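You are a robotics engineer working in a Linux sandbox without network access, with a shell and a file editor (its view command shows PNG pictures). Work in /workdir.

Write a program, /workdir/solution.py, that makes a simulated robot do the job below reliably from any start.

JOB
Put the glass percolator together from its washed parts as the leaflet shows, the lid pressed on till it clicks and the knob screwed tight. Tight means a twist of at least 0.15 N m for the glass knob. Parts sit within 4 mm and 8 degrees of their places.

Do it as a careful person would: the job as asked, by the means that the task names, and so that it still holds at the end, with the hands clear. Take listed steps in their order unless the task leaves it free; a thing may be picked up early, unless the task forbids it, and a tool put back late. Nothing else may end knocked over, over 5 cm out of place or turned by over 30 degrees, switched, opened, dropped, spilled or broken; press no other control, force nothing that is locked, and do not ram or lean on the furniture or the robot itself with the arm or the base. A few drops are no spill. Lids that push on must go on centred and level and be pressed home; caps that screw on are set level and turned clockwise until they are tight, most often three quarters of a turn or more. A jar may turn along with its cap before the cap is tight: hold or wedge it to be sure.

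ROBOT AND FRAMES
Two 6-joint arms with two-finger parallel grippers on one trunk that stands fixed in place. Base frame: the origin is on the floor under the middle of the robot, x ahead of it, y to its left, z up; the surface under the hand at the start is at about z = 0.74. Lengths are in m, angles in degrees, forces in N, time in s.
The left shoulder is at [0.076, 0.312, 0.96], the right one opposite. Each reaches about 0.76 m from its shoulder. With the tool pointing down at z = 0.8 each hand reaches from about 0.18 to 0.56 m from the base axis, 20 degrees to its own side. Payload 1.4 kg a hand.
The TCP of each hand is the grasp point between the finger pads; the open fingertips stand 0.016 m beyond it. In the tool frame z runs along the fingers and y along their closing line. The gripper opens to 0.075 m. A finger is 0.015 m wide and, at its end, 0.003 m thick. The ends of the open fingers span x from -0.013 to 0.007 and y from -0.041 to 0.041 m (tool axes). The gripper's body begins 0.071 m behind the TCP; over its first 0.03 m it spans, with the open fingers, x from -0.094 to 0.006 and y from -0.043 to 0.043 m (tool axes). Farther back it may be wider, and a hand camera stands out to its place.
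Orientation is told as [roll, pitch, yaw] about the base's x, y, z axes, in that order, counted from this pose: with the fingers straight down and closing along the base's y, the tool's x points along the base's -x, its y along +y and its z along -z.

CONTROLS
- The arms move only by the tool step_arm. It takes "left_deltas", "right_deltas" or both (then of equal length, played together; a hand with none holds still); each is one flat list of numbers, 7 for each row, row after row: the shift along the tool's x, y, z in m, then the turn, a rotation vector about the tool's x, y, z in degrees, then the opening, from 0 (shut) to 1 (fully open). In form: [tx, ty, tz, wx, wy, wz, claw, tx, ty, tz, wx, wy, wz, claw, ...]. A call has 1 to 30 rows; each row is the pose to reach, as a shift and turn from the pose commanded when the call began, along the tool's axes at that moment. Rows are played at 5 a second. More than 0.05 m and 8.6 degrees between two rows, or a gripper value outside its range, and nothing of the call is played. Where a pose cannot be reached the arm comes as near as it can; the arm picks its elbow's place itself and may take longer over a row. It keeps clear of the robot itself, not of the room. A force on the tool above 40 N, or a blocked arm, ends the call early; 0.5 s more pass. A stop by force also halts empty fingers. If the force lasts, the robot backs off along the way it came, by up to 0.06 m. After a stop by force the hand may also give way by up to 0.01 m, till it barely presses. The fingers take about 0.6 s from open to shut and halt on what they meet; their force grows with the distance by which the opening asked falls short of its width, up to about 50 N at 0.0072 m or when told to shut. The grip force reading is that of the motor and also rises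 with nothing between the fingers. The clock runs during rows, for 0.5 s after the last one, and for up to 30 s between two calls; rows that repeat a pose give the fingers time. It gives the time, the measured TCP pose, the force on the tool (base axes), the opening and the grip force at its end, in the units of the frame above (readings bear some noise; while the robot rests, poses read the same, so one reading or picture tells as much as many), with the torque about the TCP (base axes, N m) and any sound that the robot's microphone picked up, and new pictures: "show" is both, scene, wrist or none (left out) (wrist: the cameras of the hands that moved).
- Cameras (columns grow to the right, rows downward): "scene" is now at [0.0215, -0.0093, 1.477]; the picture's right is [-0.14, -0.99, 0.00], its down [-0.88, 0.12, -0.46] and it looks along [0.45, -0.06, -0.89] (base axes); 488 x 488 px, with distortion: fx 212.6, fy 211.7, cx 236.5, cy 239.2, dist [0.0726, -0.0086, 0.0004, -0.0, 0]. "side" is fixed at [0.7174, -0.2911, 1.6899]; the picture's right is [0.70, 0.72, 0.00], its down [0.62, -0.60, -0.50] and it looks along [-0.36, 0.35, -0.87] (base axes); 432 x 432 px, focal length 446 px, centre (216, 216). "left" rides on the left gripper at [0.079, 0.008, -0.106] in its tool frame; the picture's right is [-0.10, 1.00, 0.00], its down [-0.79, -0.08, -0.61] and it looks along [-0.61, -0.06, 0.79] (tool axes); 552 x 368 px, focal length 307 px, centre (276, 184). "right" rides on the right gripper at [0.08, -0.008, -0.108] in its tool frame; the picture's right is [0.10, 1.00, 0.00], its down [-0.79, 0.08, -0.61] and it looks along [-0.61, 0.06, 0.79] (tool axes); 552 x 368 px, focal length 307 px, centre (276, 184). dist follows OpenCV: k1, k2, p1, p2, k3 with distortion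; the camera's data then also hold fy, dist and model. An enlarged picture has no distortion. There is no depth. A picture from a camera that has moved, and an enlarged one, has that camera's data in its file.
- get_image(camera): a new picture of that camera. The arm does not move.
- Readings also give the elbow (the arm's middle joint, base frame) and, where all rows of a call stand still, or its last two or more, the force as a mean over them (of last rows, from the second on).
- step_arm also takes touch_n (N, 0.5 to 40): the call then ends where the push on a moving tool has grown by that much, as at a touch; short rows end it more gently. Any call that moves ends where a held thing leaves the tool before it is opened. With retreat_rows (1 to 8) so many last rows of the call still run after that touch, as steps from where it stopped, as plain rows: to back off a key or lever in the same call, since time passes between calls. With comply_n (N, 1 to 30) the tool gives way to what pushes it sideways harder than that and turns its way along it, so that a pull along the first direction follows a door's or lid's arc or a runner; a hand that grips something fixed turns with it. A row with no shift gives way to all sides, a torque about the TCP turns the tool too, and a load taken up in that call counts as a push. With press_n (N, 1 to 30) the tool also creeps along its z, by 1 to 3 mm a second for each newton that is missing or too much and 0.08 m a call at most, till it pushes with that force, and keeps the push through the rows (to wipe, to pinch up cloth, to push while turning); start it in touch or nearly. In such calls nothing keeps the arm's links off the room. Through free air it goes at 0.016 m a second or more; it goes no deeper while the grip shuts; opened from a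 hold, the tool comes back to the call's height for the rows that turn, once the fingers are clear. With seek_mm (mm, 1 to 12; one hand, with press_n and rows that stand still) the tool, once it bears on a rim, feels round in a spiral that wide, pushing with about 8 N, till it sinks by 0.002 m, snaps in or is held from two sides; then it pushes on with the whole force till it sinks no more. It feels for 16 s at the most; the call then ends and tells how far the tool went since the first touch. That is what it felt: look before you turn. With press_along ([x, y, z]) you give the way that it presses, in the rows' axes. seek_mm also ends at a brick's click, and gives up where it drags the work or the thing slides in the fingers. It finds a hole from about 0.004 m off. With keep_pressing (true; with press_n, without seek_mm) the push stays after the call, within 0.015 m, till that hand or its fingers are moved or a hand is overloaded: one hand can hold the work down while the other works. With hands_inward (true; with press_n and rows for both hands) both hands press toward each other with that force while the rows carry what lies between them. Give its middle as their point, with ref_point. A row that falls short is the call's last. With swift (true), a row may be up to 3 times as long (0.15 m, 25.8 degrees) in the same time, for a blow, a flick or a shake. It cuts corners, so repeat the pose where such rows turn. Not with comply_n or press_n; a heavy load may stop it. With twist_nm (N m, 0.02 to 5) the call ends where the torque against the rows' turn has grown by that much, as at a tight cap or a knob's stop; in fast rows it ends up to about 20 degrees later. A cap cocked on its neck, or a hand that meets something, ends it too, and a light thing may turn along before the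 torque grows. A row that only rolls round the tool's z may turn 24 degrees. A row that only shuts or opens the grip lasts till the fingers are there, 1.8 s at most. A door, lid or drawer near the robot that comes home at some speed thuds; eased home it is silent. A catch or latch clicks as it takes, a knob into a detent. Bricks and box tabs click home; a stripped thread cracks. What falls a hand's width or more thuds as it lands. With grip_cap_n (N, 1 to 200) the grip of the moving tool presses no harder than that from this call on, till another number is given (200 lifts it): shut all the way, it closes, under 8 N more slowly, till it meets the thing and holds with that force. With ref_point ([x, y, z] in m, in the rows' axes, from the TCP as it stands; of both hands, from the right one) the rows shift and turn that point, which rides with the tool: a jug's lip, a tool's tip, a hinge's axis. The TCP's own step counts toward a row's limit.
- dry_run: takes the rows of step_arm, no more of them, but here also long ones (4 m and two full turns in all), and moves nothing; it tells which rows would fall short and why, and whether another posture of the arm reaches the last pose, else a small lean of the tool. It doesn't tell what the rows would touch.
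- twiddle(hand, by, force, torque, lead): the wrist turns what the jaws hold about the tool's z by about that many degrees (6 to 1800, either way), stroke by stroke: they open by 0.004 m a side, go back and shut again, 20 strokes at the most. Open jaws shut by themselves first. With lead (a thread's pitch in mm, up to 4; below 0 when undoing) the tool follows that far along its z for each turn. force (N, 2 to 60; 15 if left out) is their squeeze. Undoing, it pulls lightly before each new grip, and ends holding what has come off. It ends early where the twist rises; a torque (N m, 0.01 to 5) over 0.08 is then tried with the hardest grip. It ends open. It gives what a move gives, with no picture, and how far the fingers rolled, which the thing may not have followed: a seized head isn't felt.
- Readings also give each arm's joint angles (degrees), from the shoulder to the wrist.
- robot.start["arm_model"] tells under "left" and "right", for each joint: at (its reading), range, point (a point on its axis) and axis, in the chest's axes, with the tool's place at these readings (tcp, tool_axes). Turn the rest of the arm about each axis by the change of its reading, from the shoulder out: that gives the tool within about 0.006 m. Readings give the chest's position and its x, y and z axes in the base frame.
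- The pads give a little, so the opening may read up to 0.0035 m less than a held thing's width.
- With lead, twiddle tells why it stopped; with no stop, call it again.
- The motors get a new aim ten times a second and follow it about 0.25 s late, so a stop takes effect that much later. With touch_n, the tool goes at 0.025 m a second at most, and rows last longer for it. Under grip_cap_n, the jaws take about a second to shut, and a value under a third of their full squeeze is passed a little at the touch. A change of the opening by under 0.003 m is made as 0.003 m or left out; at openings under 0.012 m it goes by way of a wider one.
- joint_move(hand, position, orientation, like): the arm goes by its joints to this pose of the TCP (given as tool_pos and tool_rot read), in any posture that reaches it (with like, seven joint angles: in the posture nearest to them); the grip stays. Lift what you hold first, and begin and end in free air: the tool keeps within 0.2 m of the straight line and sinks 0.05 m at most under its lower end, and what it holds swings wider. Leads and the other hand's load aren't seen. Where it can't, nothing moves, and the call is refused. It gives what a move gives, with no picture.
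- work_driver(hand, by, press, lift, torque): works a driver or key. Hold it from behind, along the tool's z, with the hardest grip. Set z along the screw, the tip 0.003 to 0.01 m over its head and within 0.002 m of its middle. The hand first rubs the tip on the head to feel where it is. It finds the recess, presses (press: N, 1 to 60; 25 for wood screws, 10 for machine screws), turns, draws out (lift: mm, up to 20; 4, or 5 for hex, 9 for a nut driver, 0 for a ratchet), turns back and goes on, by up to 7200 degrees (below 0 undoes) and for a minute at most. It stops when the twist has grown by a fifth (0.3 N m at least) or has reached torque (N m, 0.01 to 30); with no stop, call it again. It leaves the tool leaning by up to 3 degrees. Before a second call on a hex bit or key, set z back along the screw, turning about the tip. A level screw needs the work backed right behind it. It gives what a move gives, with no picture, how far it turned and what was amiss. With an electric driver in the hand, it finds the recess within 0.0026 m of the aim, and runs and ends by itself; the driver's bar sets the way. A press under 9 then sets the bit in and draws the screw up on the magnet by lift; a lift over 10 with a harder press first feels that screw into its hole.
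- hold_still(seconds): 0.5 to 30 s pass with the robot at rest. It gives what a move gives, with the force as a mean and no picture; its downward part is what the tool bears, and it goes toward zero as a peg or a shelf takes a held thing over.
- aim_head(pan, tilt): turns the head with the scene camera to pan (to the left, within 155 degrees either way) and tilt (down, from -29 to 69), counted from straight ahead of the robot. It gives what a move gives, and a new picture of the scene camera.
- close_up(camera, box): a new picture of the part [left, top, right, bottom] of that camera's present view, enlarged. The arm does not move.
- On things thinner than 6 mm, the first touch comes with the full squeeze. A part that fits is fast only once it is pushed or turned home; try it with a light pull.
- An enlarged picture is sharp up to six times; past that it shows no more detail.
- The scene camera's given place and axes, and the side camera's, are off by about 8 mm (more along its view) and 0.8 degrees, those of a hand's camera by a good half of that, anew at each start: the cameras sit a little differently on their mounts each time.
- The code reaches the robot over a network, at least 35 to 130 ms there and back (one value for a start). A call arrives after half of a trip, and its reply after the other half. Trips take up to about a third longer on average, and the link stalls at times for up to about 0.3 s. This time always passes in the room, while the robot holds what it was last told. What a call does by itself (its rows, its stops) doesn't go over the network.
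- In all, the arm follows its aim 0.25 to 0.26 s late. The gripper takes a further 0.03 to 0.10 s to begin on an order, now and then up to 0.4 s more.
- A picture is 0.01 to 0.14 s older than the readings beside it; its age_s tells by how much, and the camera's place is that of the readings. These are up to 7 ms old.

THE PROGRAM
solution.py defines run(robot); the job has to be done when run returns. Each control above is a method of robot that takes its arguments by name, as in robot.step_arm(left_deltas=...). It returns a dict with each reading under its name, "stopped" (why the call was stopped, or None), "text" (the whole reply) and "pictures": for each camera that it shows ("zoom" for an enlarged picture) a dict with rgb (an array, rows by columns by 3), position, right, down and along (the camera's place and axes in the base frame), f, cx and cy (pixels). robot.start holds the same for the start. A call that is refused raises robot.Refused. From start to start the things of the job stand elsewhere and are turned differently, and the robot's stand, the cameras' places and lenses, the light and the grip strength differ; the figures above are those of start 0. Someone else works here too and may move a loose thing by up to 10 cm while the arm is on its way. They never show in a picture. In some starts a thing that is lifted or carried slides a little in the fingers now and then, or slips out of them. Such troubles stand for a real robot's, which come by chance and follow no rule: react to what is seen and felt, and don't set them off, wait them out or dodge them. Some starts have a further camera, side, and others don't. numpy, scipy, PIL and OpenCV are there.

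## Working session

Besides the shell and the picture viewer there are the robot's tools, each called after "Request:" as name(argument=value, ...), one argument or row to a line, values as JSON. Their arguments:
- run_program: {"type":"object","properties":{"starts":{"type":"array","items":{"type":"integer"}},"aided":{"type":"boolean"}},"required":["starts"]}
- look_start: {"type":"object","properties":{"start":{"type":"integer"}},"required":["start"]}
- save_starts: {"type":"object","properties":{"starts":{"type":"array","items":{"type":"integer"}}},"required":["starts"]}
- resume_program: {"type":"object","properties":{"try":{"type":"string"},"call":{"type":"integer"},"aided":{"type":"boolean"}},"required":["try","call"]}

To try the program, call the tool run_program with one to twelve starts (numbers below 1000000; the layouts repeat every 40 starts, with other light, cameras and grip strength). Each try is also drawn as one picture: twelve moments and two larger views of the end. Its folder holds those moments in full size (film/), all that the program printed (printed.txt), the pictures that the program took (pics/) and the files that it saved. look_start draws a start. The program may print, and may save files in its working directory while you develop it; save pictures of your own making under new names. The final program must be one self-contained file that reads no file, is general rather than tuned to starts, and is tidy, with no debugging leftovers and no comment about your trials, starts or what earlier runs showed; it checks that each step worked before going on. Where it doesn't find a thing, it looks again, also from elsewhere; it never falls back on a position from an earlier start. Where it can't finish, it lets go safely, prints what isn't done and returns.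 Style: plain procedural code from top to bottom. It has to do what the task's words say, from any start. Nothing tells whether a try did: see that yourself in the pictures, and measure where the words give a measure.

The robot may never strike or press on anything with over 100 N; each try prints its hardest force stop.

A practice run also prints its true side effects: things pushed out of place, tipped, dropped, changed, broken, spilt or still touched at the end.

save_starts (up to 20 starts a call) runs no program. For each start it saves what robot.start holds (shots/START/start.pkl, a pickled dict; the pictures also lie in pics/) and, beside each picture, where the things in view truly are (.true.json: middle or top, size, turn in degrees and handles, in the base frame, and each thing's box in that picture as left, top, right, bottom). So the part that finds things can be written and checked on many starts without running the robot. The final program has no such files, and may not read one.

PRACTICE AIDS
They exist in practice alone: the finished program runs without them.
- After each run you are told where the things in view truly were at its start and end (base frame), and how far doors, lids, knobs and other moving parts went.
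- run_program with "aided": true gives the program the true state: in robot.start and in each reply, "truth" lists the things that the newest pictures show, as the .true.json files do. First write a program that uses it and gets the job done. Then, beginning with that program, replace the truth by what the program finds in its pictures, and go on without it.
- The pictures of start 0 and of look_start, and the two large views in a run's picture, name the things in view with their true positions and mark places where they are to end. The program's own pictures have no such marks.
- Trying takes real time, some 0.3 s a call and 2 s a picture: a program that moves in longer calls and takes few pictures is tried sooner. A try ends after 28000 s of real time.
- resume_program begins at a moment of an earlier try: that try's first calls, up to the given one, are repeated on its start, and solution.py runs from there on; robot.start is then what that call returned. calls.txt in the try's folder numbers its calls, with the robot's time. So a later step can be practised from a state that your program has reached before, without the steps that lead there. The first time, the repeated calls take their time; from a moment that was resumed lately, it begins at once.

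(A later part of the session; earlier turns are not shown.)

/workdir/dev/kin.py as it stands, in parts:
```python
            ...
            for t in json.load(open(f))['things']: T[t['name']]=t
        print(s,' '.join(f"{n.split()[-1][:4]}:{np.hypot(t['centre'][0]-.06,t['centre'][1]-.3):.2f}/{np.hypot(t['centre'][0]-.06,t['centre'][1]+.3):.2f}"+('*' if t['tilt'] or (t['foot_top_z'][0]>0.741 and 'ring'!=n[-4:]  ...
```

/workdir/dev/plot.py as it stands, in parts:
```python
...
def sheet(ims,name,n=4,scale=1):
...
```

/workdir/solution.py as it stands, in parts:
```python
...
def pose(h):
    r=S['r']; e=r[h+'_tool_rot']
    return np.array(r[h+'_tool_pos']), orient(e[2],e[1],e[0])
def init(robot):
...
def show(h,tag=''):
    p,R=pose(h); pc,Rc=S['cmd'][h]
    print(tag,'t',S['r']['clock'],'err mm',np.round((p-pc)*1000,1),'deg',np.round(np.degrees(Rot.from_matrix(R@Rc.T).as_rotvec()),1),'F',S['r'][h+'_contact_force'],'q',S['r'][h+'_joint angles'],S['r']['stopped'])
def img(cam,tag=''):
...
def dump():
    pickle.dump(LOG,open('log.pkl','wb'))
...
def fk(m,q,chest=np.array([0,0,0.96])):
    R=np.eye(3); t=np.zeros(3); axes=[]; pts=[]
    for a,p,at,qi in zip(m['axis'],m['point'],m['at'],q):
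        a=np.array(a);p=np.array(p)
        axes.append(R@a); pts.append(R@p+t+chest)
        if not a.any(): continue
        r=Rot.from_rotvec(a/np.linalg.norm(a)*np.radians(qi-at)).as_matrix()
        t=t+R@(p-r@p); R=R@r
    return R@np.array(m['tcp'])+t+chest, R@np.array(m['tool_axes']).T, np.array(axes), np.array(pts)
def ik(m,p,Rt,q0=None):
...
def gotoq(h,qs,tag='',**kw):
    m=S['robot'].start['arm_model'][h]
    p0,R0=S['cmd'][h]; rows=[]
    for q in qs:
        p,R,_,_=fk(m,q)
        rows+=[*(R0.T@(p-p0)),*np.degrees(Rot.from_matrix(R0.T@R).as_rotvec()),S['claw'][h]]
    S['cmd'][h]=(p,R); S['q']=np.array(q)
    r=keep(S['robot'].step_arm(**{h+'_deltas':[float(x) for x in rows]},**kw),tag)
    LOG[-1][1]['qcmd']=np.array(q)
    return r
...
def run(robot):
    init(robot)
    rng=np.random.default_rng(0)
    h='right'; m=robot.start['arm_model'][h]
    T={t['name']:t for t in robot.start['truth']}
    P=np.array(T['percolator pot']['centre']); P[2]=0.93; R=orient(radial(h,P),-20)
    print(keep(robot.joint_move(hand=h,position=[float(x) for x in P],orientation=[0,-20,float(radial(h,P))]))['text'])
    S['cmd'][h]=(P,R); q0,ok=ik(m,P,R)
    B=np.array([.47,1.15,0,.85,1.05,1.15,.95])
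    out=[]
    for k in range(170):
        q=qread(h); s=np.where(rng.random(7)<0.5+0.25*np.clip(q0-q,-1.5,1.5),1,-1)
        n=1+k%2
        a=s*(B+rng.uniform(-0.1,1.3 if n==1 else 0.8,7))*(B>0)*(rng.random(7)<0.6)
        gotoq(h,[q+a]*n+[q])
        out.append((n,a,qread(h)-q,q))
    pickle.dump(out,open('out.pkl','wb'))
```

```bash
mkdir -p /workdir/src && cd /workdir/src && cat > a_head.py <<'E'
"""Put the glass percolator together.

The head camera finds the parts. Each part is then picked and set in its place under the eye of the hand's
own camera, which fits edge models of the parts to its pictures. Lengths are in m and angles in degrees,
except in the edge models, which are written in mm. Poses are 4 x 4 frames in the base frame; a part's own
frame has its origin in the middle of its underside and z along its axis.
"""
import cv2
import numpy as np
from scipy.spatial.transform import Rotation

TABLE = 0.74
UP = np.array([0.0, 0.0, 1.0])
DOWN = np.diag([-1.0, 1.0, -1.0])
HANDS = ("left", "right")
FULL_GAP = 0.075

POT, STEM, SPRING, COLLAR = "percolator pot", "pump stem", "basket spring", "brass collar"
BASKET, FILTER, PLATE, LID = "coffee basket", "mesh filter", "spreader plate", "pot lid"
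RING, KNOB = "sealing ring", "glass knob"
ORDER = (STEM, SPRING, COLLAR, BASKET, FILTER, PLATE, LID, RING, KNOB)

# Outer radius and height of each part.
SIZE = {POT: (0.046, 0.133), STEM: (0.028, 0.142), SPRING: (0.007, 0.018), COLLAR: (0.010, 0.009),
        BASKET: (0.030, 0.036), FILTER: (0.0265, 0.020), PLATE: (0.030, 0.015), LID: (0.046, 0.032),
        RING: (0.020, 0.004), KNOB: (0.019, 0.028)}


class Trouble(Exception):
    """A step did not work out."""


# ---------------------------------------------------------------- geometry

def unit(v):
    return v / np.linalg.norm(v, axis=-1, keepdims=True)


def turn(vector):
    return Rotation.from_rotvec(vector).as_matrix()


def turn_of(rot):
    return Rotation.from_matrix(rot).as_rotvec()


def frame(rot, pos):
    out = np.zeros(np.broadcast_shapes(np.shape(rot)[:-2], np.shape(pos)[:-1]) + (4, 4))
    out[..., :3, :3], out[..., :3, 3], out[..., 3, 3] = rot, pos, 1
    return out


def upright(pos):
    return frame(np.eye(3), pos)


def shifted(pose, by):
    return frame(pose[..., :3, :3], pose[..., :3, 3] + by)


def carry(pose, points):
    return points @ np.swapaxes(pose[..., :3, :3], -1, -2) + (pose[:3, 3] if pose.ndim == 2 else pose[..., None, :3, 3])


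def swing(a, b):
    """The smallest rotation that takes direction a to direction b."""
    cross = np.cross(a, b)
    return turn(unit(cross + 1e-12) * np.arctan2(np.linalg.norm(cross), a @ b))


def angle_between(a, b):
    return np.degrees(np.arctan2(np.linalg.norm(np.cross(a, b)), a @ b))


def attitude(yaw, pitch, roll=0.0):
    angles = np.stack(np.broadcast_arrays(roll, pitch, yaw), -1)
    return Rotation.from_euler("xyz", angles, degrees=True).as_matrix() @ DOWN


def heading(v):
    return np.degrees(np.arctan2(v[..., 1], v[..., 0]))


def level(yaw):
    return np.array([np.cos(np.radians(yaw)), np.sin(np.radians(yaw)), 0.0])

E
cat > b_arm.py <<'E'

# ---------------------------------------------------------------- the arms

JOINTS = [0, 1, 3, 4, 5, 6]
FRICTION = np.array([0.47, 1.15, 0.85, 1.05, 1.15, 0.95])


def new_arm(robot, hand):
    """The state of one arm. q is what its motors read, offset is how far the links truly lie from that."""
    start = robot.start
    model = {key: np.array(value, float) for key, value in start["arm_model"][hand].items()}
    arm = {"robot": robot, "hand": hand, "at": model["at"][JOINTS], "limits": model["range"][JOINTS].T,
           "axis": unit(model["axis"][JOINTS]), "point": model["point"][JOINTS],
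           "tool": frame(Rotation.from_matrix(model["tool_axes"].T).as_matrix(), model["tcp"]),
           "chest": upright(start["chest position"]), "offset": np.zeros(6), "sag": np.zeros(6),
           "friction": FRICTION.copy(), "gap": FULL_GAP, "held": None}
    arm["base"] = carry(arm["chest"], arm["point"][0])
    note_reading(arm, start)
    arm["aim"] = forward(arm, arm["q"])[0]
    return arm


def forward(arm, q):
    """For joint angles (any number of sets): the tool's pose, and each joint's axis and a point on it."""
    angles = np.radians(q - arm["at"])[..., None, None]
    pose = np.broadcast_to(arm["chest"], np.shape(q)[:-1] + (4, 4))
    axes, points = [], []
    for j, (axis, point) in enumerate(zip(arm["axis"], arm["point"])):
        axes.append(pose[..., :3, :3] @ axis)
        points.append(pose[..., :3, :3] @ point + pose[..., :3, 3])
        k = np.cross(np.eye(3), axis)
        rot = np.eye(3) + np.sin(angles[..., j, :, :]) * k + (1 - np.cos(angles[..., j, :, :])) * (k @ k)
        pose = pose @ frame(rot, point - rot @ point)
    return pose @ arm["tool"], np.stack(axes, -2), np.stack(points, -2)


def jacobian(axes, points, at):
    """Shift of the point (m) and turn (rad) for a degree of each joint."""
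    return np.radians(np.swapaxes(np.concatenate([np.cross(axes, at[..., None, :] - points), axes], -1), -1, -2))


def inverse(arm, goal, seed=None, margin=3.0):
    """Joint angles for tool poses, and by how much (m) each is missed."""
    low, high = arm["limits"] + [[margin], [-margin]]
    low[2], high[2] = 14.0, 150.0
    if seed is None:
        seed = np.zeros(goal.shape[:-2] + (6,)) + [0, 45, 85, 30, 90, 0]
        seed[..., 0] = heading(goal[..., :3, 3] - arm["base"]) * arm["axis"][0, 2]
    q = np.clip(seed + np.zeros(goal.shape[:-2] + (6,)), low, high)
    weight = np.array([1, 1, 1, 0.3, 0.3, 0.3])
    for _ in range(30):
        pose, axes, points = forward(arm, q)
        spin = turn_of((goal[..., :3, :3] @ np.swapaxes(pose[..., :3, :3], -1, -2)).reshape(-1, 3, 3))
        error = np.concatenate([goal[..., :3, 3] - pose[..., :3, 3], spin.reshape(q.shape[:-1] + (3,))], -1) * weight
        if np.abs(error).max() < 1e-5:
            break
        jac = jacobian(axes, points, pose[..., :3, 3]) * weight[:, None]
        back = np.swapaxes(jac, -1, -2)
        step = np.linalg.solve(back @ jac + 2e-8 * np.eye(6), back @ error[..., None])[..., 0]
        q = np.clip(q + step / np.maximum(1, np.abs(step).max(-1, keepdims=True) / 25), low, high)
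    return q, np.linalg.norm(error, axis=-1)


def note_reading(arm, reply):
    hand = arm["hand"]
    q = np.array(reply[hand + "_joint angles"])[JOINTS]
    pose, axes, points = forward(arm, q)
    jac = jacobian(axes, points, pose[:3, 3])[:3]
    arm["q"] = q + jac.T @ np.linalg.solve(jac @ jac.T + 1e-6 * np.eye(3), reply[hand + "_tool_pos"] - pose[:3, 3])
    arm["opening"], arm["force"] = reply[hand + "_finger_gap"], np.array(reply[hand + "_contact_force"])
    arm["reply"] = reply


def joints(arm):
    return arm["q"] + arm["offset"]


def tool_pose(arm):
    return forward(arm, joints(arm))[0]


def send(arm, aims, gap=None, **options):
    """Play motor aims, one to a row. Gives why the call was stopped, or None."""
    arm["gap"] = arm["gap"] if gap is None else gap
    poses = forward(arm, np.clip(aims, arm["limits"][0] + 0.3, arm["limits"][1] - 0.3))[0]
    for first in range(0, len(poses), 30):
        steps = np.linalg.inv(arm["aim"]) @ poses[first:first + 30]
        claw = np.full(len(steps), min(arm["gap"] / FULL_GAP, 1.0))
        rows = np.c_[steps[:, :3, 3], np.degrees(turn_of(steps[:, :3, :3])), claw]
        reply = arm["robot"].step_arm(**{arm["hand"] + "_deltas": rows.ravel().tolist()}, **options)
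        note_reading(arm, reply)
        arm["aim"] = poses[first:first + 30][-1]
        why = reply["stopped"] or ("out of reach" if "out of reach" in reply["text"] else None)
        if why:
            arm["aim"] = forward(arm, arm["q"])[0]
            return why
    return None


def glide(arm, path, gap=None, pace=1.0, **options):
    """Go through these joint angles. Each motor is aimed ahead by as much as its friction holds it back."""
    path = np.vstack([joints(arm), path]) - arm["offset"]
    fine = np.vstack([np.linspace(a, b, 12, endpoint=False) for a, b in zip(path, path[1:])] + [path[-1]])
    poses = forward(arm, fine)[0]
    spin = np.degrees(np.linalg.norm(turn_of(poses[1:, :3, :3] @ np.swapaxes(poses[:-1, :3, :3], 1, 2)), axis=1))
    shift = np.linalg.norm(np.diff(poses[:, :3, 3], axis=0), axis=1)
    length = np.r_[0, np.cumsum(np.max([shift / 0.022, spin / 4.0, np.abs(np.diff(fine, axis=0)).max(1) / 5], 0) + 1e-9)]
    share = np.linspace(0, 1, int(length[-1] / pace) + 3)
    share -= 0.08 * np.sin(2 * np.pi * share) - 0.12 * share * (1 - share)
    rows = np.array([np.interp(share * length[-1], length, column) for column in fine.T]).T
    way, aims = np.zeros(6), []
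    for before, row in zip(rows, rows[1:]):
        way = np.clip(way + (row - before) / 0.25, -1, 1)
        aims.append(row + arm["sag"] + way * arm["friction"])
    why = send(arm, aims + [aims[-1]] * 2 + [rows[-1] + arm["sag"]], gap, **options)
    if not why:
        moved = np.abs(rows[-1] - rows[max(0, len(rows) - 4)]) > 0.8
        short = np.clip(rows[-1] - arm["q"], -0.6, 0.6) * moved
        arm["sag"] += 0.2 * short
        arm["friction"] = np.clip(arm["friction"] + 0.2 * short * way, 0.5 * FRICTION, 2 * FRICTION)
    return why


def set_gap(arm, gap, **options):
    return send(arm, [arm["q"] + arm["sag"]] * 3, gap, **options)

E
cat > c_plan.py <<'E'

# ---------------------------------------------------------------- keeping clear

# Balls (x, y, z, radius in mm, tool frame) that fill one finger, y counted from its pad, and the hand.
FINGER_BALLS = np.array([[-10, 2, 12, 4], [-3, 2, 12, 4], [3, 2, 12, 4], [0, 4, 0, 7], [-10, 4, 0, 7], [-19, 4, 0, 7],
                         [-3, 7, -18, 10], [-18, 7, -18, 10], [-33, 7, -18, 10], [-8, 11, -42, 14], [-32, 11, -42, 14],
                         [-56, 11, -42, 14], [-82, 12, -55, 13]]) / 1000
HAND_BALLS = np.array([[x, y, -82, 25] for x in (-73, -44, -15) for y in (-25, 25)]
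                      + [[-44, 0, -120, 35], [-44, 0, -160, 35], [10, 0, -110, 12], [45, 0, -110, 12], [80, 0, -112, 24]]) / 1000
PLATFORM = np.array([[-0.2, -0.47, 0.80], [0.155, 0.47, 0.895]])


def body_balls(arm, q, gap, held=None):
    """Centres and radii of the balls that fill the hand, what it holds, and the arm from the elbow on."""
    pose, axes, points = forward(arm, q)
    finger = FINGER_BALLS + [0, gap / 2, 0, 0]
    own = np.vstack([finger, finger * [1, -1, 1, 1], HAND_BALLS] + ([] if held is None else [held]))
    wrist, elbow, bend = carry(pose, np.array([[-0.044, 0, -0.165]]))[..., 0, :], points[..., 2, :], points[..., 3, :]
    links = [wrist + 0.068 * axes[..., 4, :] * np.sign(((wrist - points[..., 4, :]) * axes[..., 4, :]).sum(-1, keepdims=True))]
    links += [wrist, points[..., 4, :]] + [bend + (elbow - bend) * share for share in (0, 0.25, 0.5, 0.75)]
    return np.concatenate([carry(pose, own[:, :3]), np.stack(links, -2)], -2), np.r_[own[:, 3], np.full(len(links), 0.04)]


def part_balls(name, pose):
    """Balls that fill a part at this pose."""
    radius, height = SIZE[name]
    size = min(height / 2, radius, 0.008)
    rim = [[*(level(a)[:2] * (radius - size)), size, size] for a in range(0, 360, 30)]
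    balls = np.array(rim + [[0, 0, z, size] for z in np.arange(size, height, 0.015)])
    return np.c_[carry(pose, balls[:, :3]), balls[:, 3]]


def posts(world, skip=()):
    """What stands on the table, as upright cylinders: x, y, radius and the height of the top."""
    out = [[0.0, 0.0, 0.05, 1.6]]
    for name, pose in world["parts"].items():
        radius, height = SIZE[name]
        if name in skip:
            continue
        if name == STEM and pose[2, 2] > 0.9:
            out += [[*pose[:2, 3], 0.008, pose[2, 3] + height], [*pose[:2, 3], radius, pose[2, 3] + 0.015]]
        else:
            ends = carry(pose, np.outer(np.linspace(0, height, 5), UP))
            out += [[x, y, radius, z + radius * np.hypot(*pose[:2, 2])] for x, y, z in ends[0 if pose[2, 2] < 0.9 else 4:]]
    if POT in world["parts"]:
        pot = world["parts"][POT]
        for reach, radius, top in ((0.06, 0.012, 0.122), (0.082, 0.014, 0.122), (-0.06, 0.014, 0.135)):
            out.append([*carry(pot, np.array([reach, 0, 0]))[:2], radius, TABLE + top])
    if "board" in world and RING not in skip:
        out += [[*carry(world["board"], np.array([x, 0, 0]))[:2], 0.04, TABLE + 0.016] for x in (-0.055, -0.02, 0.02, 0.055)]
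    return np.array(out)


def box_distance(points, low, high):
    beyond = np.maximum(low - points, points - high)
    return np.linalg.norm(np.maximum(beyond, 0), axis=-1) + np.minimum(beyond.max(-1), 0)


def clearance(world, arm, q, gap, held=None, skip=()):
    """For each set of joint angles the least distance to the things on the table and to the robot itself."""
    centres, radii = body_balls(arm, q, gap, held)
    stand = np.vstack([posts(world, skip), [*arm["base"][:2], 0.05, 1.01]])
    aside = np.linalg.norm(centres[..., None, :2] - stand[:, :2], axis=-1) - stand[:, 2]
    above = centres[..., None, 2] - stand[:, 3]
    room = (np.hypot(np.maximum(aside, 0), np.maximum(above, 0)) + np.minimum(np.maximum(aside, above), 0)).min(-1)
    room = np.minimum(room, box_distance(centres, *PLATFORM))
    for pose, low, high in world["boxes"]:
        room = np.minimum(room, box_distance(carry(np.linalg.inv(pose), centres), low, high))
    # The table is no hindrance to the fingers and what they hold.
    rest = np.r_[np.zeros(2 * len(FINGER_BALLS)), np.ones(len(HAND_BALLS)), np.zeros(0 if held is None else len(held)), np.ones(7)]
    room = np.minimum(room, centres[..., 2] - TABLE + 0.04 * (1 - rest))
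    other = world["arms"][HANDS[arm["hand"] == "left"]]
    far, far_radii = body_balls(other, joints(other), other["gap"])
    far, far_radii = far[2 * len(FINGER_BALLS) - 1:], far_radii[2 * len(FINGER_BALLS) - 1:]
    room = np.minimum(room, (np.linalg.norm(centres[..., None, :] - far, axis=-1) - far_radii - 0.02).min(-1))
    return (room - radii).min(-1)


def load(arm):
    return None if arm["held"] is None else part_balls(arm["held"], arm["grasp"])


def raised(arm, q, heights, reaches):
    """Postures above this one: at each height, and drawn in to each reach."""
    pose = forward(arm, q)[0]
    out = pose[:3, 3] - arm["base"]
    goals = [frame(pose[:3, :3], np.r_[arm["base"][:2] + out[:2] * min(1, reach / np.hypot(*out[:2])), max(z, pose[2, 3])])
             for z in heights for reach in reaches]
    return inverse(arm, np.array(goals), q)[0]


def travel(world, arm, goal, gap=None, skip=()):
    """Move to these joint angles by the shortest of some ways that keeps clear of everything."""
    gap = arm["gap"] if gap is None else gap
    width = arm["opening"] if arm["held"] else max(gap, arm["opening"])
    start = joints(arm)
    heights, reaches = (0.82, 0.87, 0.92, 0.97, 1.02, 1.06), (0.8, 0.42, 0.3)
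    ups, downs = raised(arm, start, heights, reaches), raised(arm, goal, heights, reaches)
    ways = [[start, start, goal, goal]] + [[start, a, b, goal] for a, b in zip(ups, downs)]
    ways += [[start, a, goal, goal] for a in ups] + [[start, start, b, goal] for b in downs]
    ways = np.array(ways)
    samples = np.concatenate([np.linspace(ways[:, k], ways[:, k + 1], n) for k, n in enumerate((8, 24, 8))])
    tips = forward(arm, samples)[0][..., :3, 3]
    length = np.linalg.norm(np.diff(tips, axis=0), axis=-1).sum(0)
    best, best_cost = None, np.inf
    for k in np.argsort(length):
        if length[k] > best_cost:
            break
        room = clearance(world, arm, samples[:, k], width, load(arm), skip)
        ends = [room[i] + 0.25 * np.linalg.norm(tips[:, k] - tips[i, k], axis=1) for i in (0, -1)]
        lack = np.maximum(np.minimum(np.minimum(*ends), 0.035) - room, 0).max()
        if length[k] + 40 * lack < best_cost:
            best, best_cost, best_lack = ways[k], length[k] + 40 * lack, lack
    if best_lack > 0.025:
        raise Trouble("there is no clear way for the %s arm" % arm["hand"])
    return glide(arm, best[1:], gap)


def park(world, arm):
    """Fold the arm away to its own side, out of the head camera's view."""
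    side = 1 if arm["hand"] == "left" else -1
    goal = frame(attitude(75 * side, 0), np.r_[(arm["base"] + 0.2 * level(75 * side))[:2], 0.99])
    q = inverse(arm, goal)[0]
    if np.abs(q - joints(arm)).max() > 8:
        travel(world, arm, q)

E
cat > /workdir/src/x_collect.py <<'E'

import pickle
LOG=[]
def rec(tag,arm,r,**kw):
    pic=list(r['pictures'].values())[0]
    LOG.append(dict(tag=tag,hand=arm and arm['hand'],q=arm and arm['q'].copy(),opening=arm and arm['opening'],pic=pic,reply=arm and {k:v for k,v in arm['reply'].items() if k not in('pictures','truth','text')},**kw))
    for t in r.get('truth',[]): TR[t['name']]=t
    return pic
TR={}
def proj(p,X):
    d=np.array(X)-p['position']; z=d@p['along']
    return np.array([p['cx']+p['f']*d@p['right']/z, p['cy']+p['f']*d@p['down']/z]),z
def run(robot):
    arms={h:new_arm(robot,h) for h in HANDS}
    world={'arms':arms,'parts':{},'boxes':[]}
    for h in HANDS:
        arm=arms[h]
        for g in (0.075,0.05,0.025,0.01):
            set_gap(arm,g)
            rec('finger full',arm,robot.get_image(camera=h))
            rec('finger zoom',arm,robot.close_up(camera=h,box=[276-150,184-110,276+150,184+90]))
        set_gap(arm,0.075)
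    for h in HANDS: park(world,arms[h])
    r=robot.aim_head(pan=0,tilt=60); rec('head full',None,r)
    for v in (150,240):
        for u in (40,140,240,340):
            rec('head tile',None,robot.close_up(camera='scene',box=[u,v,u+108,v+108]))
    if FULL:
      for n,t in TR.items():
        if n in SIZE:
            c=np.array(t['centre']); c[2]=t['foot_top_z'][0]
            if n==POT: c-=0.0105*level(t['yaw'])
            world['parts'][n]=frame(turn(UP*np.radians(t['yaw'])),c)
      rng=np.random.default_rng(int(robot.start['left_tool_pos'][0]*1e4))
      for h in HANDS:
        arm=arms[h]
        for n,pose in world['parts'].items():
            done=0
            for k in range(12):
                yaw=heading(pose[:3,3]-arm['base'])+rng.uniform(-50,50)*(k%2); pitch=rng.uniform(-38,0)
                R=attitude(yaw,pitch); view=R@np.array([-0.6,0,0.8])
                top=pose[:3,3]+UP*SIZE[n][1]
                g=frame(R,top+UP*0.04-view*rng.uniform(0.0,0.03))
                q,miss=inverse(arm,g)
                if miss>1e-3 or clearance(world,arm,q,0.075)<0.018 or g[0,3]>0.58: continue
                try: why=travel(world,arm,q)
                except Trouble as e: print(e); continue
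                if why: print(n,why,arm['reply']['text'][-900:-400])
                err=arm['q']-q; ERR.append(err)
                p=rec('full',arm,robot.get_image(camera=h),name=n)
                mid=top-UP*min(SIZE[n][1]/2,0.05)
                uv,z=proj(p,mid); rad=min((max(SIZE[n][0],min(SIZE[n][1]/2,0.06))+0.028)*p['f']/z,175)
                uv=np.clip(uv,[1.5*rad,rad],[552-1.5*rad,368-rad])
                rec('zoom',arm,robot.close_up(camera=h,box=[float(x) for x in(uv[0]-1.5*rad,uv[1]-rad,uv[0]+1.5*rad,uv[1]+rad)]),name=n)
                done+=1
                if done==3: break
        park(world,arm)
        print(h,'sag',arm['sag'].round(2),'fr',arm['friction'].round(2))
      print(len(ERR),np.mean(ERR,0).round(2),np.std(ERR,0).round(2))
    pickle.dump((LOG,TR,{k:v for k,v in robot.start.items() if k!='pictures'}),open('log.pkl','wb'))
ERR=[]
FULL=True
E
cat > /workdir/dev/build.sh <<'E'
#!/bin/bash
# build.sh part1 part2 ... : concatenates src files into solution.py
cd /workdir/src; cat "$@" > /workdir/solution.py; python3 -c "import ast;ast.parse(open('/workdir/solution.py').read())"
E
chmod +x /workdir/dev/build.sh; /workdir/dev/build.sh a_head.py b_arm.py c_plan.py x_collect.py
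cd /workdir; python3 - <<'E'
import pickle,time,types,numpy as np
exec(open('solution.py').read())
st=pickle.load(open('shots/4/start.pkl','rb'))
robot=types.SimpleNamespace(start=st)
arms={h:new_arm(robot,h) for h in HANDS}; a=arms['left']
print(a['aim'].round(4), st['left_tool_pos'])
g=frame(attitude(np.linspace(-60,60,200),-20),[0.45,0.1,0.76]); t=time.time(); q,m=inverse(a,g); print(time.time()-t,q[::40].round(1),m[::40].round(4))
world={'arms':arms,'parts':{POT:upright([0.4,0,0.74])},'boxes':[]}
t=time.time(); print(clearance(world,a,q,0.05)[::40],time.time()-t)
c,r=body_balls(a,a['q'],0.075); print(c[-7:].round(3),a['aim'][:3,3])
E
```

```text
[[-0.9993 -0.0123 -0.0356  0.2867]
 [-0.0125  0.9999  0.0064  0.4169]
 [ 0.0355  0.0068 -0.9993  1.0073]
 [ 0.      0.      0.      1.    ]] [0.2867, 0.4169, 1.0073]
0.007636070251464844 [[ 26.   43.3  97.   23.   79.  -32.4]
 [ 26.8  42.4  99.   18.9  86.9  -8.5]
 [ 27.7  42.5  98.7  19.5  95.4  15. ]
 [ 28.5  43.7  96.   24.9 102.9  39.1]
 [ 29.   46.   91.2  34.3 108.1  64.1]] [0. 0. 0. 0. 0.]
[-0.00259863  0.00946781  0.01336764  0.01273025 -0.01747362] 0.013677597045898438
[[0.274 0.39  1.173]
 [0.337 0.416 1.171]
 [0.373 0.432 1.171]
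 [0.339 0.417 1.246]
 [0.281 0.393 1.24 ]
 [0.223 0.369 1.234]
 [0.165 0.344 1.228]] [0.28670201 0.41689111 1.0072909 ]
```

```bash
cd /workdir/src; python3 - <<'E'
s=open('c_plan.py').read()
s=s.replace("""    links = [wrist + 0.068 * axes[..., 4, :] * np.sign(((wrist - points[..., 4, :]) * axes[..., 4, :]).sum(-1, keepdims=True))]
    links += [wrist, points[..., 4, :]] + [bend + (elbow - bend) * share for share in (0, 0.25, 0.5, 0.75)]
""","""    links = [wrist + (points[..., 4, :] - wrist) * share for share in (0, 0.9, 1.8)]
    links += [bend + (elbow - bend) * share for share in (0, 0.25, 0.5, 0.75)]
""").replace("    pose, axes, points = forward(arm, q)\n    finger","    pose, _, points = forward(arm, q)\n    finger")
open('c_plan.py','w').write(s)
E
/workdir/dev/build.sh a_head.py b_arm.py c_plan.py x_collect.py
```

```text
(no output)
```

Request:
run_program(
  starts=[4],
  aided=true,
)

```text
start 4: the program ran to its end; ended at 177 s after 134 calls; force stops 0; side effects: none; picture: runs/012_start4/film.png
truly, at the start (base frame, m): percolator pot middle [0.404, -0.108, 0.806], turned 115.0 degrees; pump stem middle [0.501, 0.248, 0.811], turned -145.0 degrees; basket spring middle [0.477, 0.184, 0.749], turned 28.0 degrees; brass collar middle [0.614, 0.113, 0.744], turned -98.0 degrees; coffee basket middle [0.461, -0.354, 0.758], turned -25.0 degrees; mesh filter middle [0.58, -0.495, 0.75], turned 136.0 degrees; spreader plate middle [0.544, 0.011, 0.748], turned 111.0 degrees; sealing ring middle [0.332, 0.061, 0.762], turned -88.0 degrees; pot lid middle [0.575, -0.229, 0.756], turned 69.0 degrees; glass knob middle [0.381, -0.474, 0.754], turned -82.0 degrees; draining board middle [0.33, 0.111, 0.75], turned -88.0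 degrees
truly, at the end (base frame, m): percolator pot middle [0.404, -0.108, 0.806], turned 115.0 degrees; pump stem middle [0.501, 0.248, 0.811], turned -145.0 degrees; basket spring middle [0.477, 0.184, 0.749], turned 28.0 degrees; brass collar middle [0.614, 0.113, 0.744], turned -98.0 degrees; coffee basket middle [0.461, -0.354, 0.758], turned -25.0 degrees; mesh filter middle [0.58, -0.495, 0.75], turned 136.0 degrees; spreader plate middle [0.544, 0.011, 0.748], turned 111.0 degrees; sealing ring middle [0.332, 0.061, 0.762], turned -88.0 degrees; pot lid middle [0.575, -0.229, 0.756], turned 69.0 degrees; glass knob middle [0.381, -0.474, 0.754], turned -82.0 degrees
left sag [ 0.   -0.06 -0.11 -0.08  0.04  0.04] fr [0.62 1.52 1.05 1.42 1.12 0.78]
right sag [-0.05 -0.06 -0.23 -0.02  0.06 -0.07] fr [0.52 1.23 1.03 1.22 1.27 1.08]
30 [-0.06  0.09  0.15  0.05 -0.04  0.03] [0.11 0.4  0.34 0.31 0.3  0.19]
```

Request:
run_program(
  starts=[1,5,7,9,12,14,18],
  aided=true,
)

```text
start 1: the program ran to its end; ended at 236 s after 181 calls; force stops 0; side effects: none; picture: runs/013_start1/film.png
truly, at the start (base frame, m): percolator pot middle [0.458, 0.014, 0.806], turned 35.0 degrees; pump stem middle [0.259, 0.029, 0.811], turned -94.0 degrees; basket spring middle [0.412, 0.332, 0.749], turned -138.0 degrees; brass collar middle [0.423, 0.154, 0.744], turned 75.0 degrees; coffee basket middle [0.506, -0.243, 0.758], turned 101.0 degrees; mesh filter middle [0.284, -0.112, 0.75], turned -30.0 degrees; spreader plate middle [0.542, 0.288, 0.748], turned -18.0 degrees; sealing ring middle [0.353, 0.221, 0.762], turned -98.0 degrees; pot lid middle [0.396, -0.314, 0.756], turned 80.0 degrees; glass knob middle [0.463, -0.118, 0.754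], turned 154.0 degrees; draining board middle [0.36, 0.27, 0.75], turned -98.0 degrees
truly, at the end (base frame, m): percolator pot middle [0.526, 0.048, 0.806], turned 36.0 degrees; pump stem middle [0.259, 0.029, 0.811], turned -94.0 degrees; basket spring middle [0.412, 0.332, 0.749], turned -138.0 degrees; brass collar middle [0.423, 0.154, 0.744], turned 75.0 degrees; coffee basket middle [0.506, -0.243, 0.758], turned 101.0 degrees; mesh filter middle [0.284, -0.112, 0.75], turned -30.0 degrees; spreader plate middle [0.542, 0.288, 0.748], turned -18.0 degrees; sealing ring middle [0.353, 0.221, 0.762], turned -98.0 degrees; pot lid middle [0.396, -0.314, 0.756], turned 80.0 degrees; glass knob middle [0.463, -0.118, 0.754], turned 154.0 degrees; draining board middle [0.36, 0.27, 0.75], turned -98.0 degrees
left sag [ 0.08 -0.23 -0.18  0.03 -0.04  0.04] fr [0.45 1.54 1.12 1.15 1.09 1.1 ]
right sag [ 0.04 -0.2  -0.26  0.05 -0.06 -0.  ] fr [0.44 1.83 1.11 1.38 1.23 1.02]
45 [ 0.02  0.15  0.08 -0.    0.01  0.02] [0.13 0.62 0.3  0.24 0.25 0.23]

start 5: the program ran to its end; ended at 194 s after 154 calls; force stops 0; side effects: none; picture: runs/013_start5/film.png
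truly, at the start (base frame, m): percolator pot middle [0.41, -0.095, 0.806], turned 132.0 degrees; pump stem middle [0.554, 0.238, 0.811], turned 39.0 degrees; basket spring middle [0.49, 0.363, 0.749], turned -40.0 degrees; brass collar middle [0.311, 0.1, 0.744], turned -126.0 degrees; coffee basket middle [0.599, -0.046, 0.758], turned 125.0 degrees; mesh filter middle [0.494, -0.328, 0.75], turned 159.0 degrees; spreader plate middle [0.411, 0.087, 0.748], turned -53.0 degrees; sealing ring middle [0.43, 0.211, 0.762], turned -92.0 degrees; pot lid middle [0.61, -0.232, 0.756], turned 18.0 degrees; glass knob middle [0.308, -0.285, 0.754], turned 121.0 degrees; draining board middle [0.431, 0.261, 0.75], turned -92.0 degrees
truly, at the end (base frame, m): percolator pot middle [0.41, -0.095, 0.806], turned 132.0 degrees; pump stem middle [0.554, 0.238, 0.811], turned 39.0 degrees; basket spring middle [0.49, 0.363, 0.749], turned -40.0 degrees; brass collar middle [0.311, 0.1, 0.744], turned -126.0 degrees; coffee basket middle [0.599, -0.046, 0.758], turned 125.0 degrees; mesh filter middle [0.494, -0.328, 0.75], turned 159.0 degrees; spreader plate middle [0.411, 0.087, 0.748], turned -53.0 degrees; sealing ring middle [0.43, 0.211, 0.762], turned -92.0 degrees; pot lid middle [0.61, -0.232, 0.756], turned 18.0 degrees; glass knob middle [0.308, -0.285, 0.754], turned 121.0 degrees
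left sag [-0.07 -0.02 -0.27  0.07 -0.04 -0.04] fr [0.61 1.9  1.13 1.61 1.08 0.81]
right sag [ 0.01  0.01 -0.23  0.03  0.    0.03] fr [0.46 1.21 0.82 1.16 1.06 0.81]
36 [ 0.01  0.11  0.09 -0.02 -0.05  0.05] [0.13 0.46 0.32 0.29 0.32 0.27]

start 7: the program ran to its end; ended at 232 s after 173 calls; force stops 0; side effects: none; picture: runs/013_start7/film.png
truly, at the start (base frame, m): percolator pot middle [0.423, -0.081, 0.806], turned -91.0 degrees; pump stem middle [0.282, -0.124, 0.811], turned -168.0 degrees; basket spring middle [0.289, 0.15, 0.749], turned 12.0 degrees; brass collar middle [0.517, 0.204, 0.744], turned -1.0 degrees; coffee basket middle [0.529, -0.003, 0.758], turned 154.0 degrees; mesh filter middle [0.543, -0.374, 0.75], turned 1.0 degrees; spreader plate middle [0.279, -0.02, 0.748], turned -54.0 degrees; sealing ring middle [0.412, 0.101, 0.762], turned -77.0 degrees; pot lid middle [0.385, -0.306, 0.756], turned -178.0 degrees; glass knob middle [0.585, -0.241, 0.754], turned -122.0 degrees; draining board middle [0.4, 0.15, 0.75], turned -77.0 degrees
truly, at the end (base frame, m): percolator pot middle [0.423, -0.081, 0.806], turned -91.0 degrees; pump stem middle [0.282, -0.124, 0.811], turned -168.0 degrees; basket spring middle [0.289, 0.15, 0.749], turned 12.0 degrees; brass collar middle [0.517, 0.204, 0.744], turned -1.0 degrees; coffee basket middle [0.529, -0.003, 0.758], turned 154.0 degrees; mesh filter middle [0.543, -0.374, 0.75], turned 1.0 degrees; spreader plate middle [0.266, 0.073, 0.748], turned -58.0 degrees; sealing ring middle [0.412, 0.101, 0.762], turned -77.0 degrees; pot lid middle [0.385, -0.306, 0.756], turned -178.0 degrees; glass knob middle [0.585, -0.241, 0.754], turned -122.0 degrees
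left sag [-0.01 -0.14 -0.18 -0.05 -0.03 -0.  ] fr [0.62 1.68 0.96 1.14 1.34 0.83]
right sag [-0.06 -0.3  -0.19 -0.04 -0.03 -0.05] fr [0.63 1.81 1.13 1.13 1.28 1.02]
42 [ 0.01  0.12  0.05  0.01 -0.03  0.04] [0.11 0.45 0.33 0.28 0.4  0.31]

start 9: the program ran to its end; ended at 207 s after 156 calls; force stops 0; side effects: none; picture: runs/013_start9/film.png
truly, at the start (base frame, m): percolator pot middle [0.405, 0.044, 0.806], turned 110.0 degrees; pump stem middle [0.551, 0.446, 0.811], turned 37.0 degrees; basket spring middle [0.525, 0.285, 0.749], turned -32.0 degrees; brass collar middle [0.507, 0.186, 0.744], turned -110.0 degrees; coffee basket middle [0.59, -0.173, 0.758], turned 92.0 degrees; mesh filter middle [0.457, -0.357, 0.75], turned -76.0 degrees; spreader plate middle [0.459, 0.27, 0.748], turned -102.0 degrees; sealing ring middle [0.302, 0.234, 0.762], turned -122.0 degrees; pot lid middle [0.311, -0.166, 0.756], turned 162.0 degrees; glass knob middle [0.542, 0.002, 0.754], turned 85.0 degrees; draining board middle [0.328, 0.276, 0.75], turned -122.0 degrees
truly, at the end (base frame, m): percolator pot middle [0.405, 0.044, 0.806], turned 110.0 degrees; pump stem middle [0.551, 0.446, 0.811], turned 37.0 degrees; basket spring middle [0.525, 0.285, 0.749], turned -32.0 degrees; brass collar middle [0.507, 0.186, 0.744], turned -110.0 degrees; coffee basket middle [0.59, -0.173, 0.758], turned 92.0 degrees; mesh filter middle [0.457, -0.357, 0.75], turned -76.0 degrees; spreader plate middle [0.459, 0.27, 0.748], turned -102.0 degrees; sealing ring middle [0.302, 0.234, 0.762], turned -122.0 degrees; pot lid middle [0.311, -0.166, 0.756], turned 162.0 degrees; glass knob middle [0.542, 0.002, 0.754], turned 85.0 degrees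; draining board middle [0.328, 0.276, 0.75], turned -122.0 degrees
left sag [-0.04 -0.1  -0.2  -0.09  0.05  0.04] fr [0.54 1.68 0.9  1.34 1.02 0.91]
right sag [-0.12  0.   -0.2   0.1  -0.01  0.  ] fr [0.64 1.52 0.93 1.19 1.39 1.  ]
37 [-0.01  0.1   0.03 -0.13 -0.02 -0.05] [0.1  0.49 0.61 0.76 0.2  0.27]

start 12: the program crashed; ended at 77 s after 70 calls; force stops 0; side effects: none; picture: runs/013_start12/film.png
truly, at the start (base frame, m): percolator pot middle [0.505, -0.167, 0.806], turned -35.0 degrees; pump stem middle [0.323, -0.146, 0.811], turned 176.0 degrees; basket spring middle [0.472, 0.078, 0.749], turned 113.0 degrees; brass collar middle [0.593, 0.09, 0.744], turned -58.0 degrees; coffee basket middle [0.33, -0.239, 0.758], turned 148.0 degrees; mesh filter middle [0.538, -0.347, 0.75], turned 85.0 degrees; spreader plate middle [0.384, -0.02, 0.748], turned 124.0 degrees; sealing ring middle [0.33, 0.104, 0.762], turned -74.0 degrees; pot lid middle [0.309, -0.403, 0.756], turned -59.0 degrees; glass knob middle [0.428, -0.44, 0.754], turned 17.0 degrees; draining board middle [0.317, 0.152, 0.75], turned -74.0 degrees
truly, at the end (base frame, m): percolator pot middle [0.505, -0.167, 0.806], turned -35.0 degrees; pump stem middle [0.323, -0.146, 0.811], turned 176.0 degrees; basket spring middle [0.472, 0.078, 0.749], turned 113.0 degrees; brass collar middle [0.593, 0.09, 0.744], turned -58.0 degrees; coffee basket middle [0.33, -0.239, 0.758], turned 148.0 degrees; mesh filter middle [0.538, -0.347, 0.75], turned 85.0 degrees; spreader plate middle [0.384, -0.02, 0.748], turned 124.0 degrees; sealing ring middle [0.33, 0.104, 0.762], turned -74.0 degrees; pot lid middle [0.309, -0.403, 0.756], turned -59.0 degrees;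 glass knob middle [0.428, -0.44, 0.754], turned 17.0 degrees; draining board middle [0.317, 0.152, 0.75], turned -74.0 degrees; leaflet middle [0.742, -0.247, 0.873], turned -85.0 degrees
Traceback (most recent call last):
  File "solution.py", line 384, in run
    try: why=travel(world,arm,q)
             ~~~~~~^^^^^^^^^^^^^
  File "solution.py", line 328, in travel
    return glide(arm, best[1:], gap)
  File "solution.py", line 201, in glide
    why = send(arm, aims + [aims[-1]] * 2 + [rows[-1] + arm["sag"]], gap, **options)
  File "solution.py", line 176, in send
    reply = arm["robot"].step_arm(**{arm["hand"] + "_deltas": rows.ravel().tolist()}, **options)
Refused: row 16 steps farther than a row can; nothing moved

start 14: the program ran to its end; ended at 212 s after 160 calls; force stops 0; side effects: none; picture: runs/013_start14/film.png
truly, at the start (base frame, m): percolator pot middle [0.407, 0.022, 0.806], turned -86.0 degrees; pump stem middle [0.223, 0.155, 0.811], turned -68.0 degrees; basket spring middle [0.452, 0.353, 0.749], turned -128.0 degrees; brass collar middle [0.4, 0.464, 0.744], turned -113.0 degrees; coffee basket middle [0.285, -0.029, 0.758], turned 59.0 degrees; mesh filter middle [0.528, -0.136, 0.75], turned 55.0 degrees; spreader plate middle [0.431, 0.175, 0.748], turned 100.0 degrees; sealing ring middle [0.328, 0.2, 0.762], turned -88.0 degrees; pot lid middle [0.261, -0.224, 0.756], turned -89.0 degrees; glass knob middle [0.268, -0.339, 0.754], turned -37.0 degrees; draining board middle [0.326, 0.25, 0.75], turned -88.0 degrees
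truly, at the end (base frame, m): percolator pot middle [0.407, 0.022, 0.806], turned -86.0 degrees; pump stem middle [0.223, 0.155, 0.811], turned -68.0 degrees; basket spring middle [0.452, 0.353, 0.749], turned -128.0 degrees; brass collar middle [0.4, 0.464, 0.744], turned -113.0 degrees; coffee basket middle [0.285, -0.029, 0.758], turned 59.0 degrees; mesh filter middle [0.528, -0.136, 0.75], turned 55.0 degrees; spreader plate middle [0.431, 0.175, 0.748], turned 100.0 degrees; sealing ring middle [0.328, 0.2, 0.762], turned -88.0 degrees; pot lid middle [0.261, -0.224, 0.756], turned -89.0 degrees; glass knob middle [0.268, -0.339, 0.754], turned -37.0 degrees; draining board middle [0.326, 0.25, 0.75], turned -88.0 degrees
left sag [ 0.01 -0.05 -0.16 -0.14  0.03  0.11] fr [0.59 1.66 0.91 1.54 0.95 0.96]
right sag [-0.   -0.27 -0.37  0.14  0.05 -0.02] fr [0.5  1.74 1.09 1.44 1.07 0.82]
38 [ 0.01  0.07  0.08 -0.   -0.03  0.02] [0.12 0.5  0.29 0.29 0.2  0.27]

start 18: the program ran to its end; ended at 212 s after 153 calls; force stops 0; side effects: none; picture: runs/013_start18/film.png
truly, at the start (base frame, m): percolator pot middle [0.303, 0.082, 0.806], turned -93.0 degrees; pump stem middle [0.466, 0.077, 0.811], turned -1.0 degrees; basket spring middle [0.405, 0.157, 0.749], turned 36.0 degrees; brass collar middle [0.572, 0.223, 0.744], turned -113.0 degrees; coffee basket middle [0.533, -0.135, 0.758], turned 74.0 degrees; mesh filter middle [0.297, -0.344, 0.75], turned -70.0 degrees; spreader plate middle [0.579, 0.128, 0.748], turned 129.0 degrees; sealing ring middle [0.427, 0.32, 0.762], turned -97.0 degrees; pot lid middle [0.41, -0.106, 0.756], turned -41.0 degrees; glass knob middle [0.515, -0.22, 0.754], turned -106.0 degrees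; draining board middle [0.433, 0.37, 0.75], turned -97.0 degrees
truly, at the end (base frame, m): percolator pot middle [0.303, 0.082, 0.806], turned -93.0 degrees; pump stem middle [0.466, 0.077, 0.811], turned -1.0 degrees; brass collar middle [0.572, 0.223, 0.744], turned -113.0 degrees; coffee basket middle [0.533, -0.135, 0.758], turned 74.0 degrees; mesh filter middle [0.297, -0.344, 0.75], turned -70.0 degrees; spreader plate middle [0.579, 0.128, 0.748], turned 129.0 degrees; sealing ring middle [0.427, 0.32, 0.762], turned -97.0 degrees; pot lid middle [0.41, -0.106, 0.756], turned -41.0 degrees; glass knob middle [0.515, -0.22, 0.754], turned -106.0 degrees; draining board middle [0.433, 0.37, 0.75], turned -97.0 degrees
left sag [-0.07  0.1  -0.07 -0.16 -0.02  0.01] fr [0.56 1.65 0.84 1.19 1.1  0.91]
right sag [-0.06 -0.29 -0.13 -0.03 -0.05 -0.06] fr [0.53 1.67 1.14 1.19 1.16 0.74]
36 [-0.    0.12  0.01  0.01 -0.02 -0.06] [0.09 0.48 0.28 0.25 0.26 0.29]
```

```bash
cd /workdir; python3 - <<'E'
import pickle,sys,numpy as np
sys.path.insert(0,'dev')
from plot import *
L,TR,st=pickle.load(open('runs/012_start4/log.pkl','rb'))
ims=[cv2.resize(np.ascontiguousarray(r['pic']['rgb']),None,fx=1.5,fy=1.5,interpolation=cv2.INTER_CUBIC) for r in L if r['tag'].startswith('finger') and r['hand']=='left'][:6]
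ims=[(255*(i/255.)**0.55).astype(np.uint8) for i in ims]
sheet(ims,'tmp/a.png',2)
print([r['opening'] for r in L if r['tag']=='finger zoom'])
E
```

```text
[0.075, 0.05, 0.025, 0.01, 0.075, 0.05, 0.025, 0.01]
```

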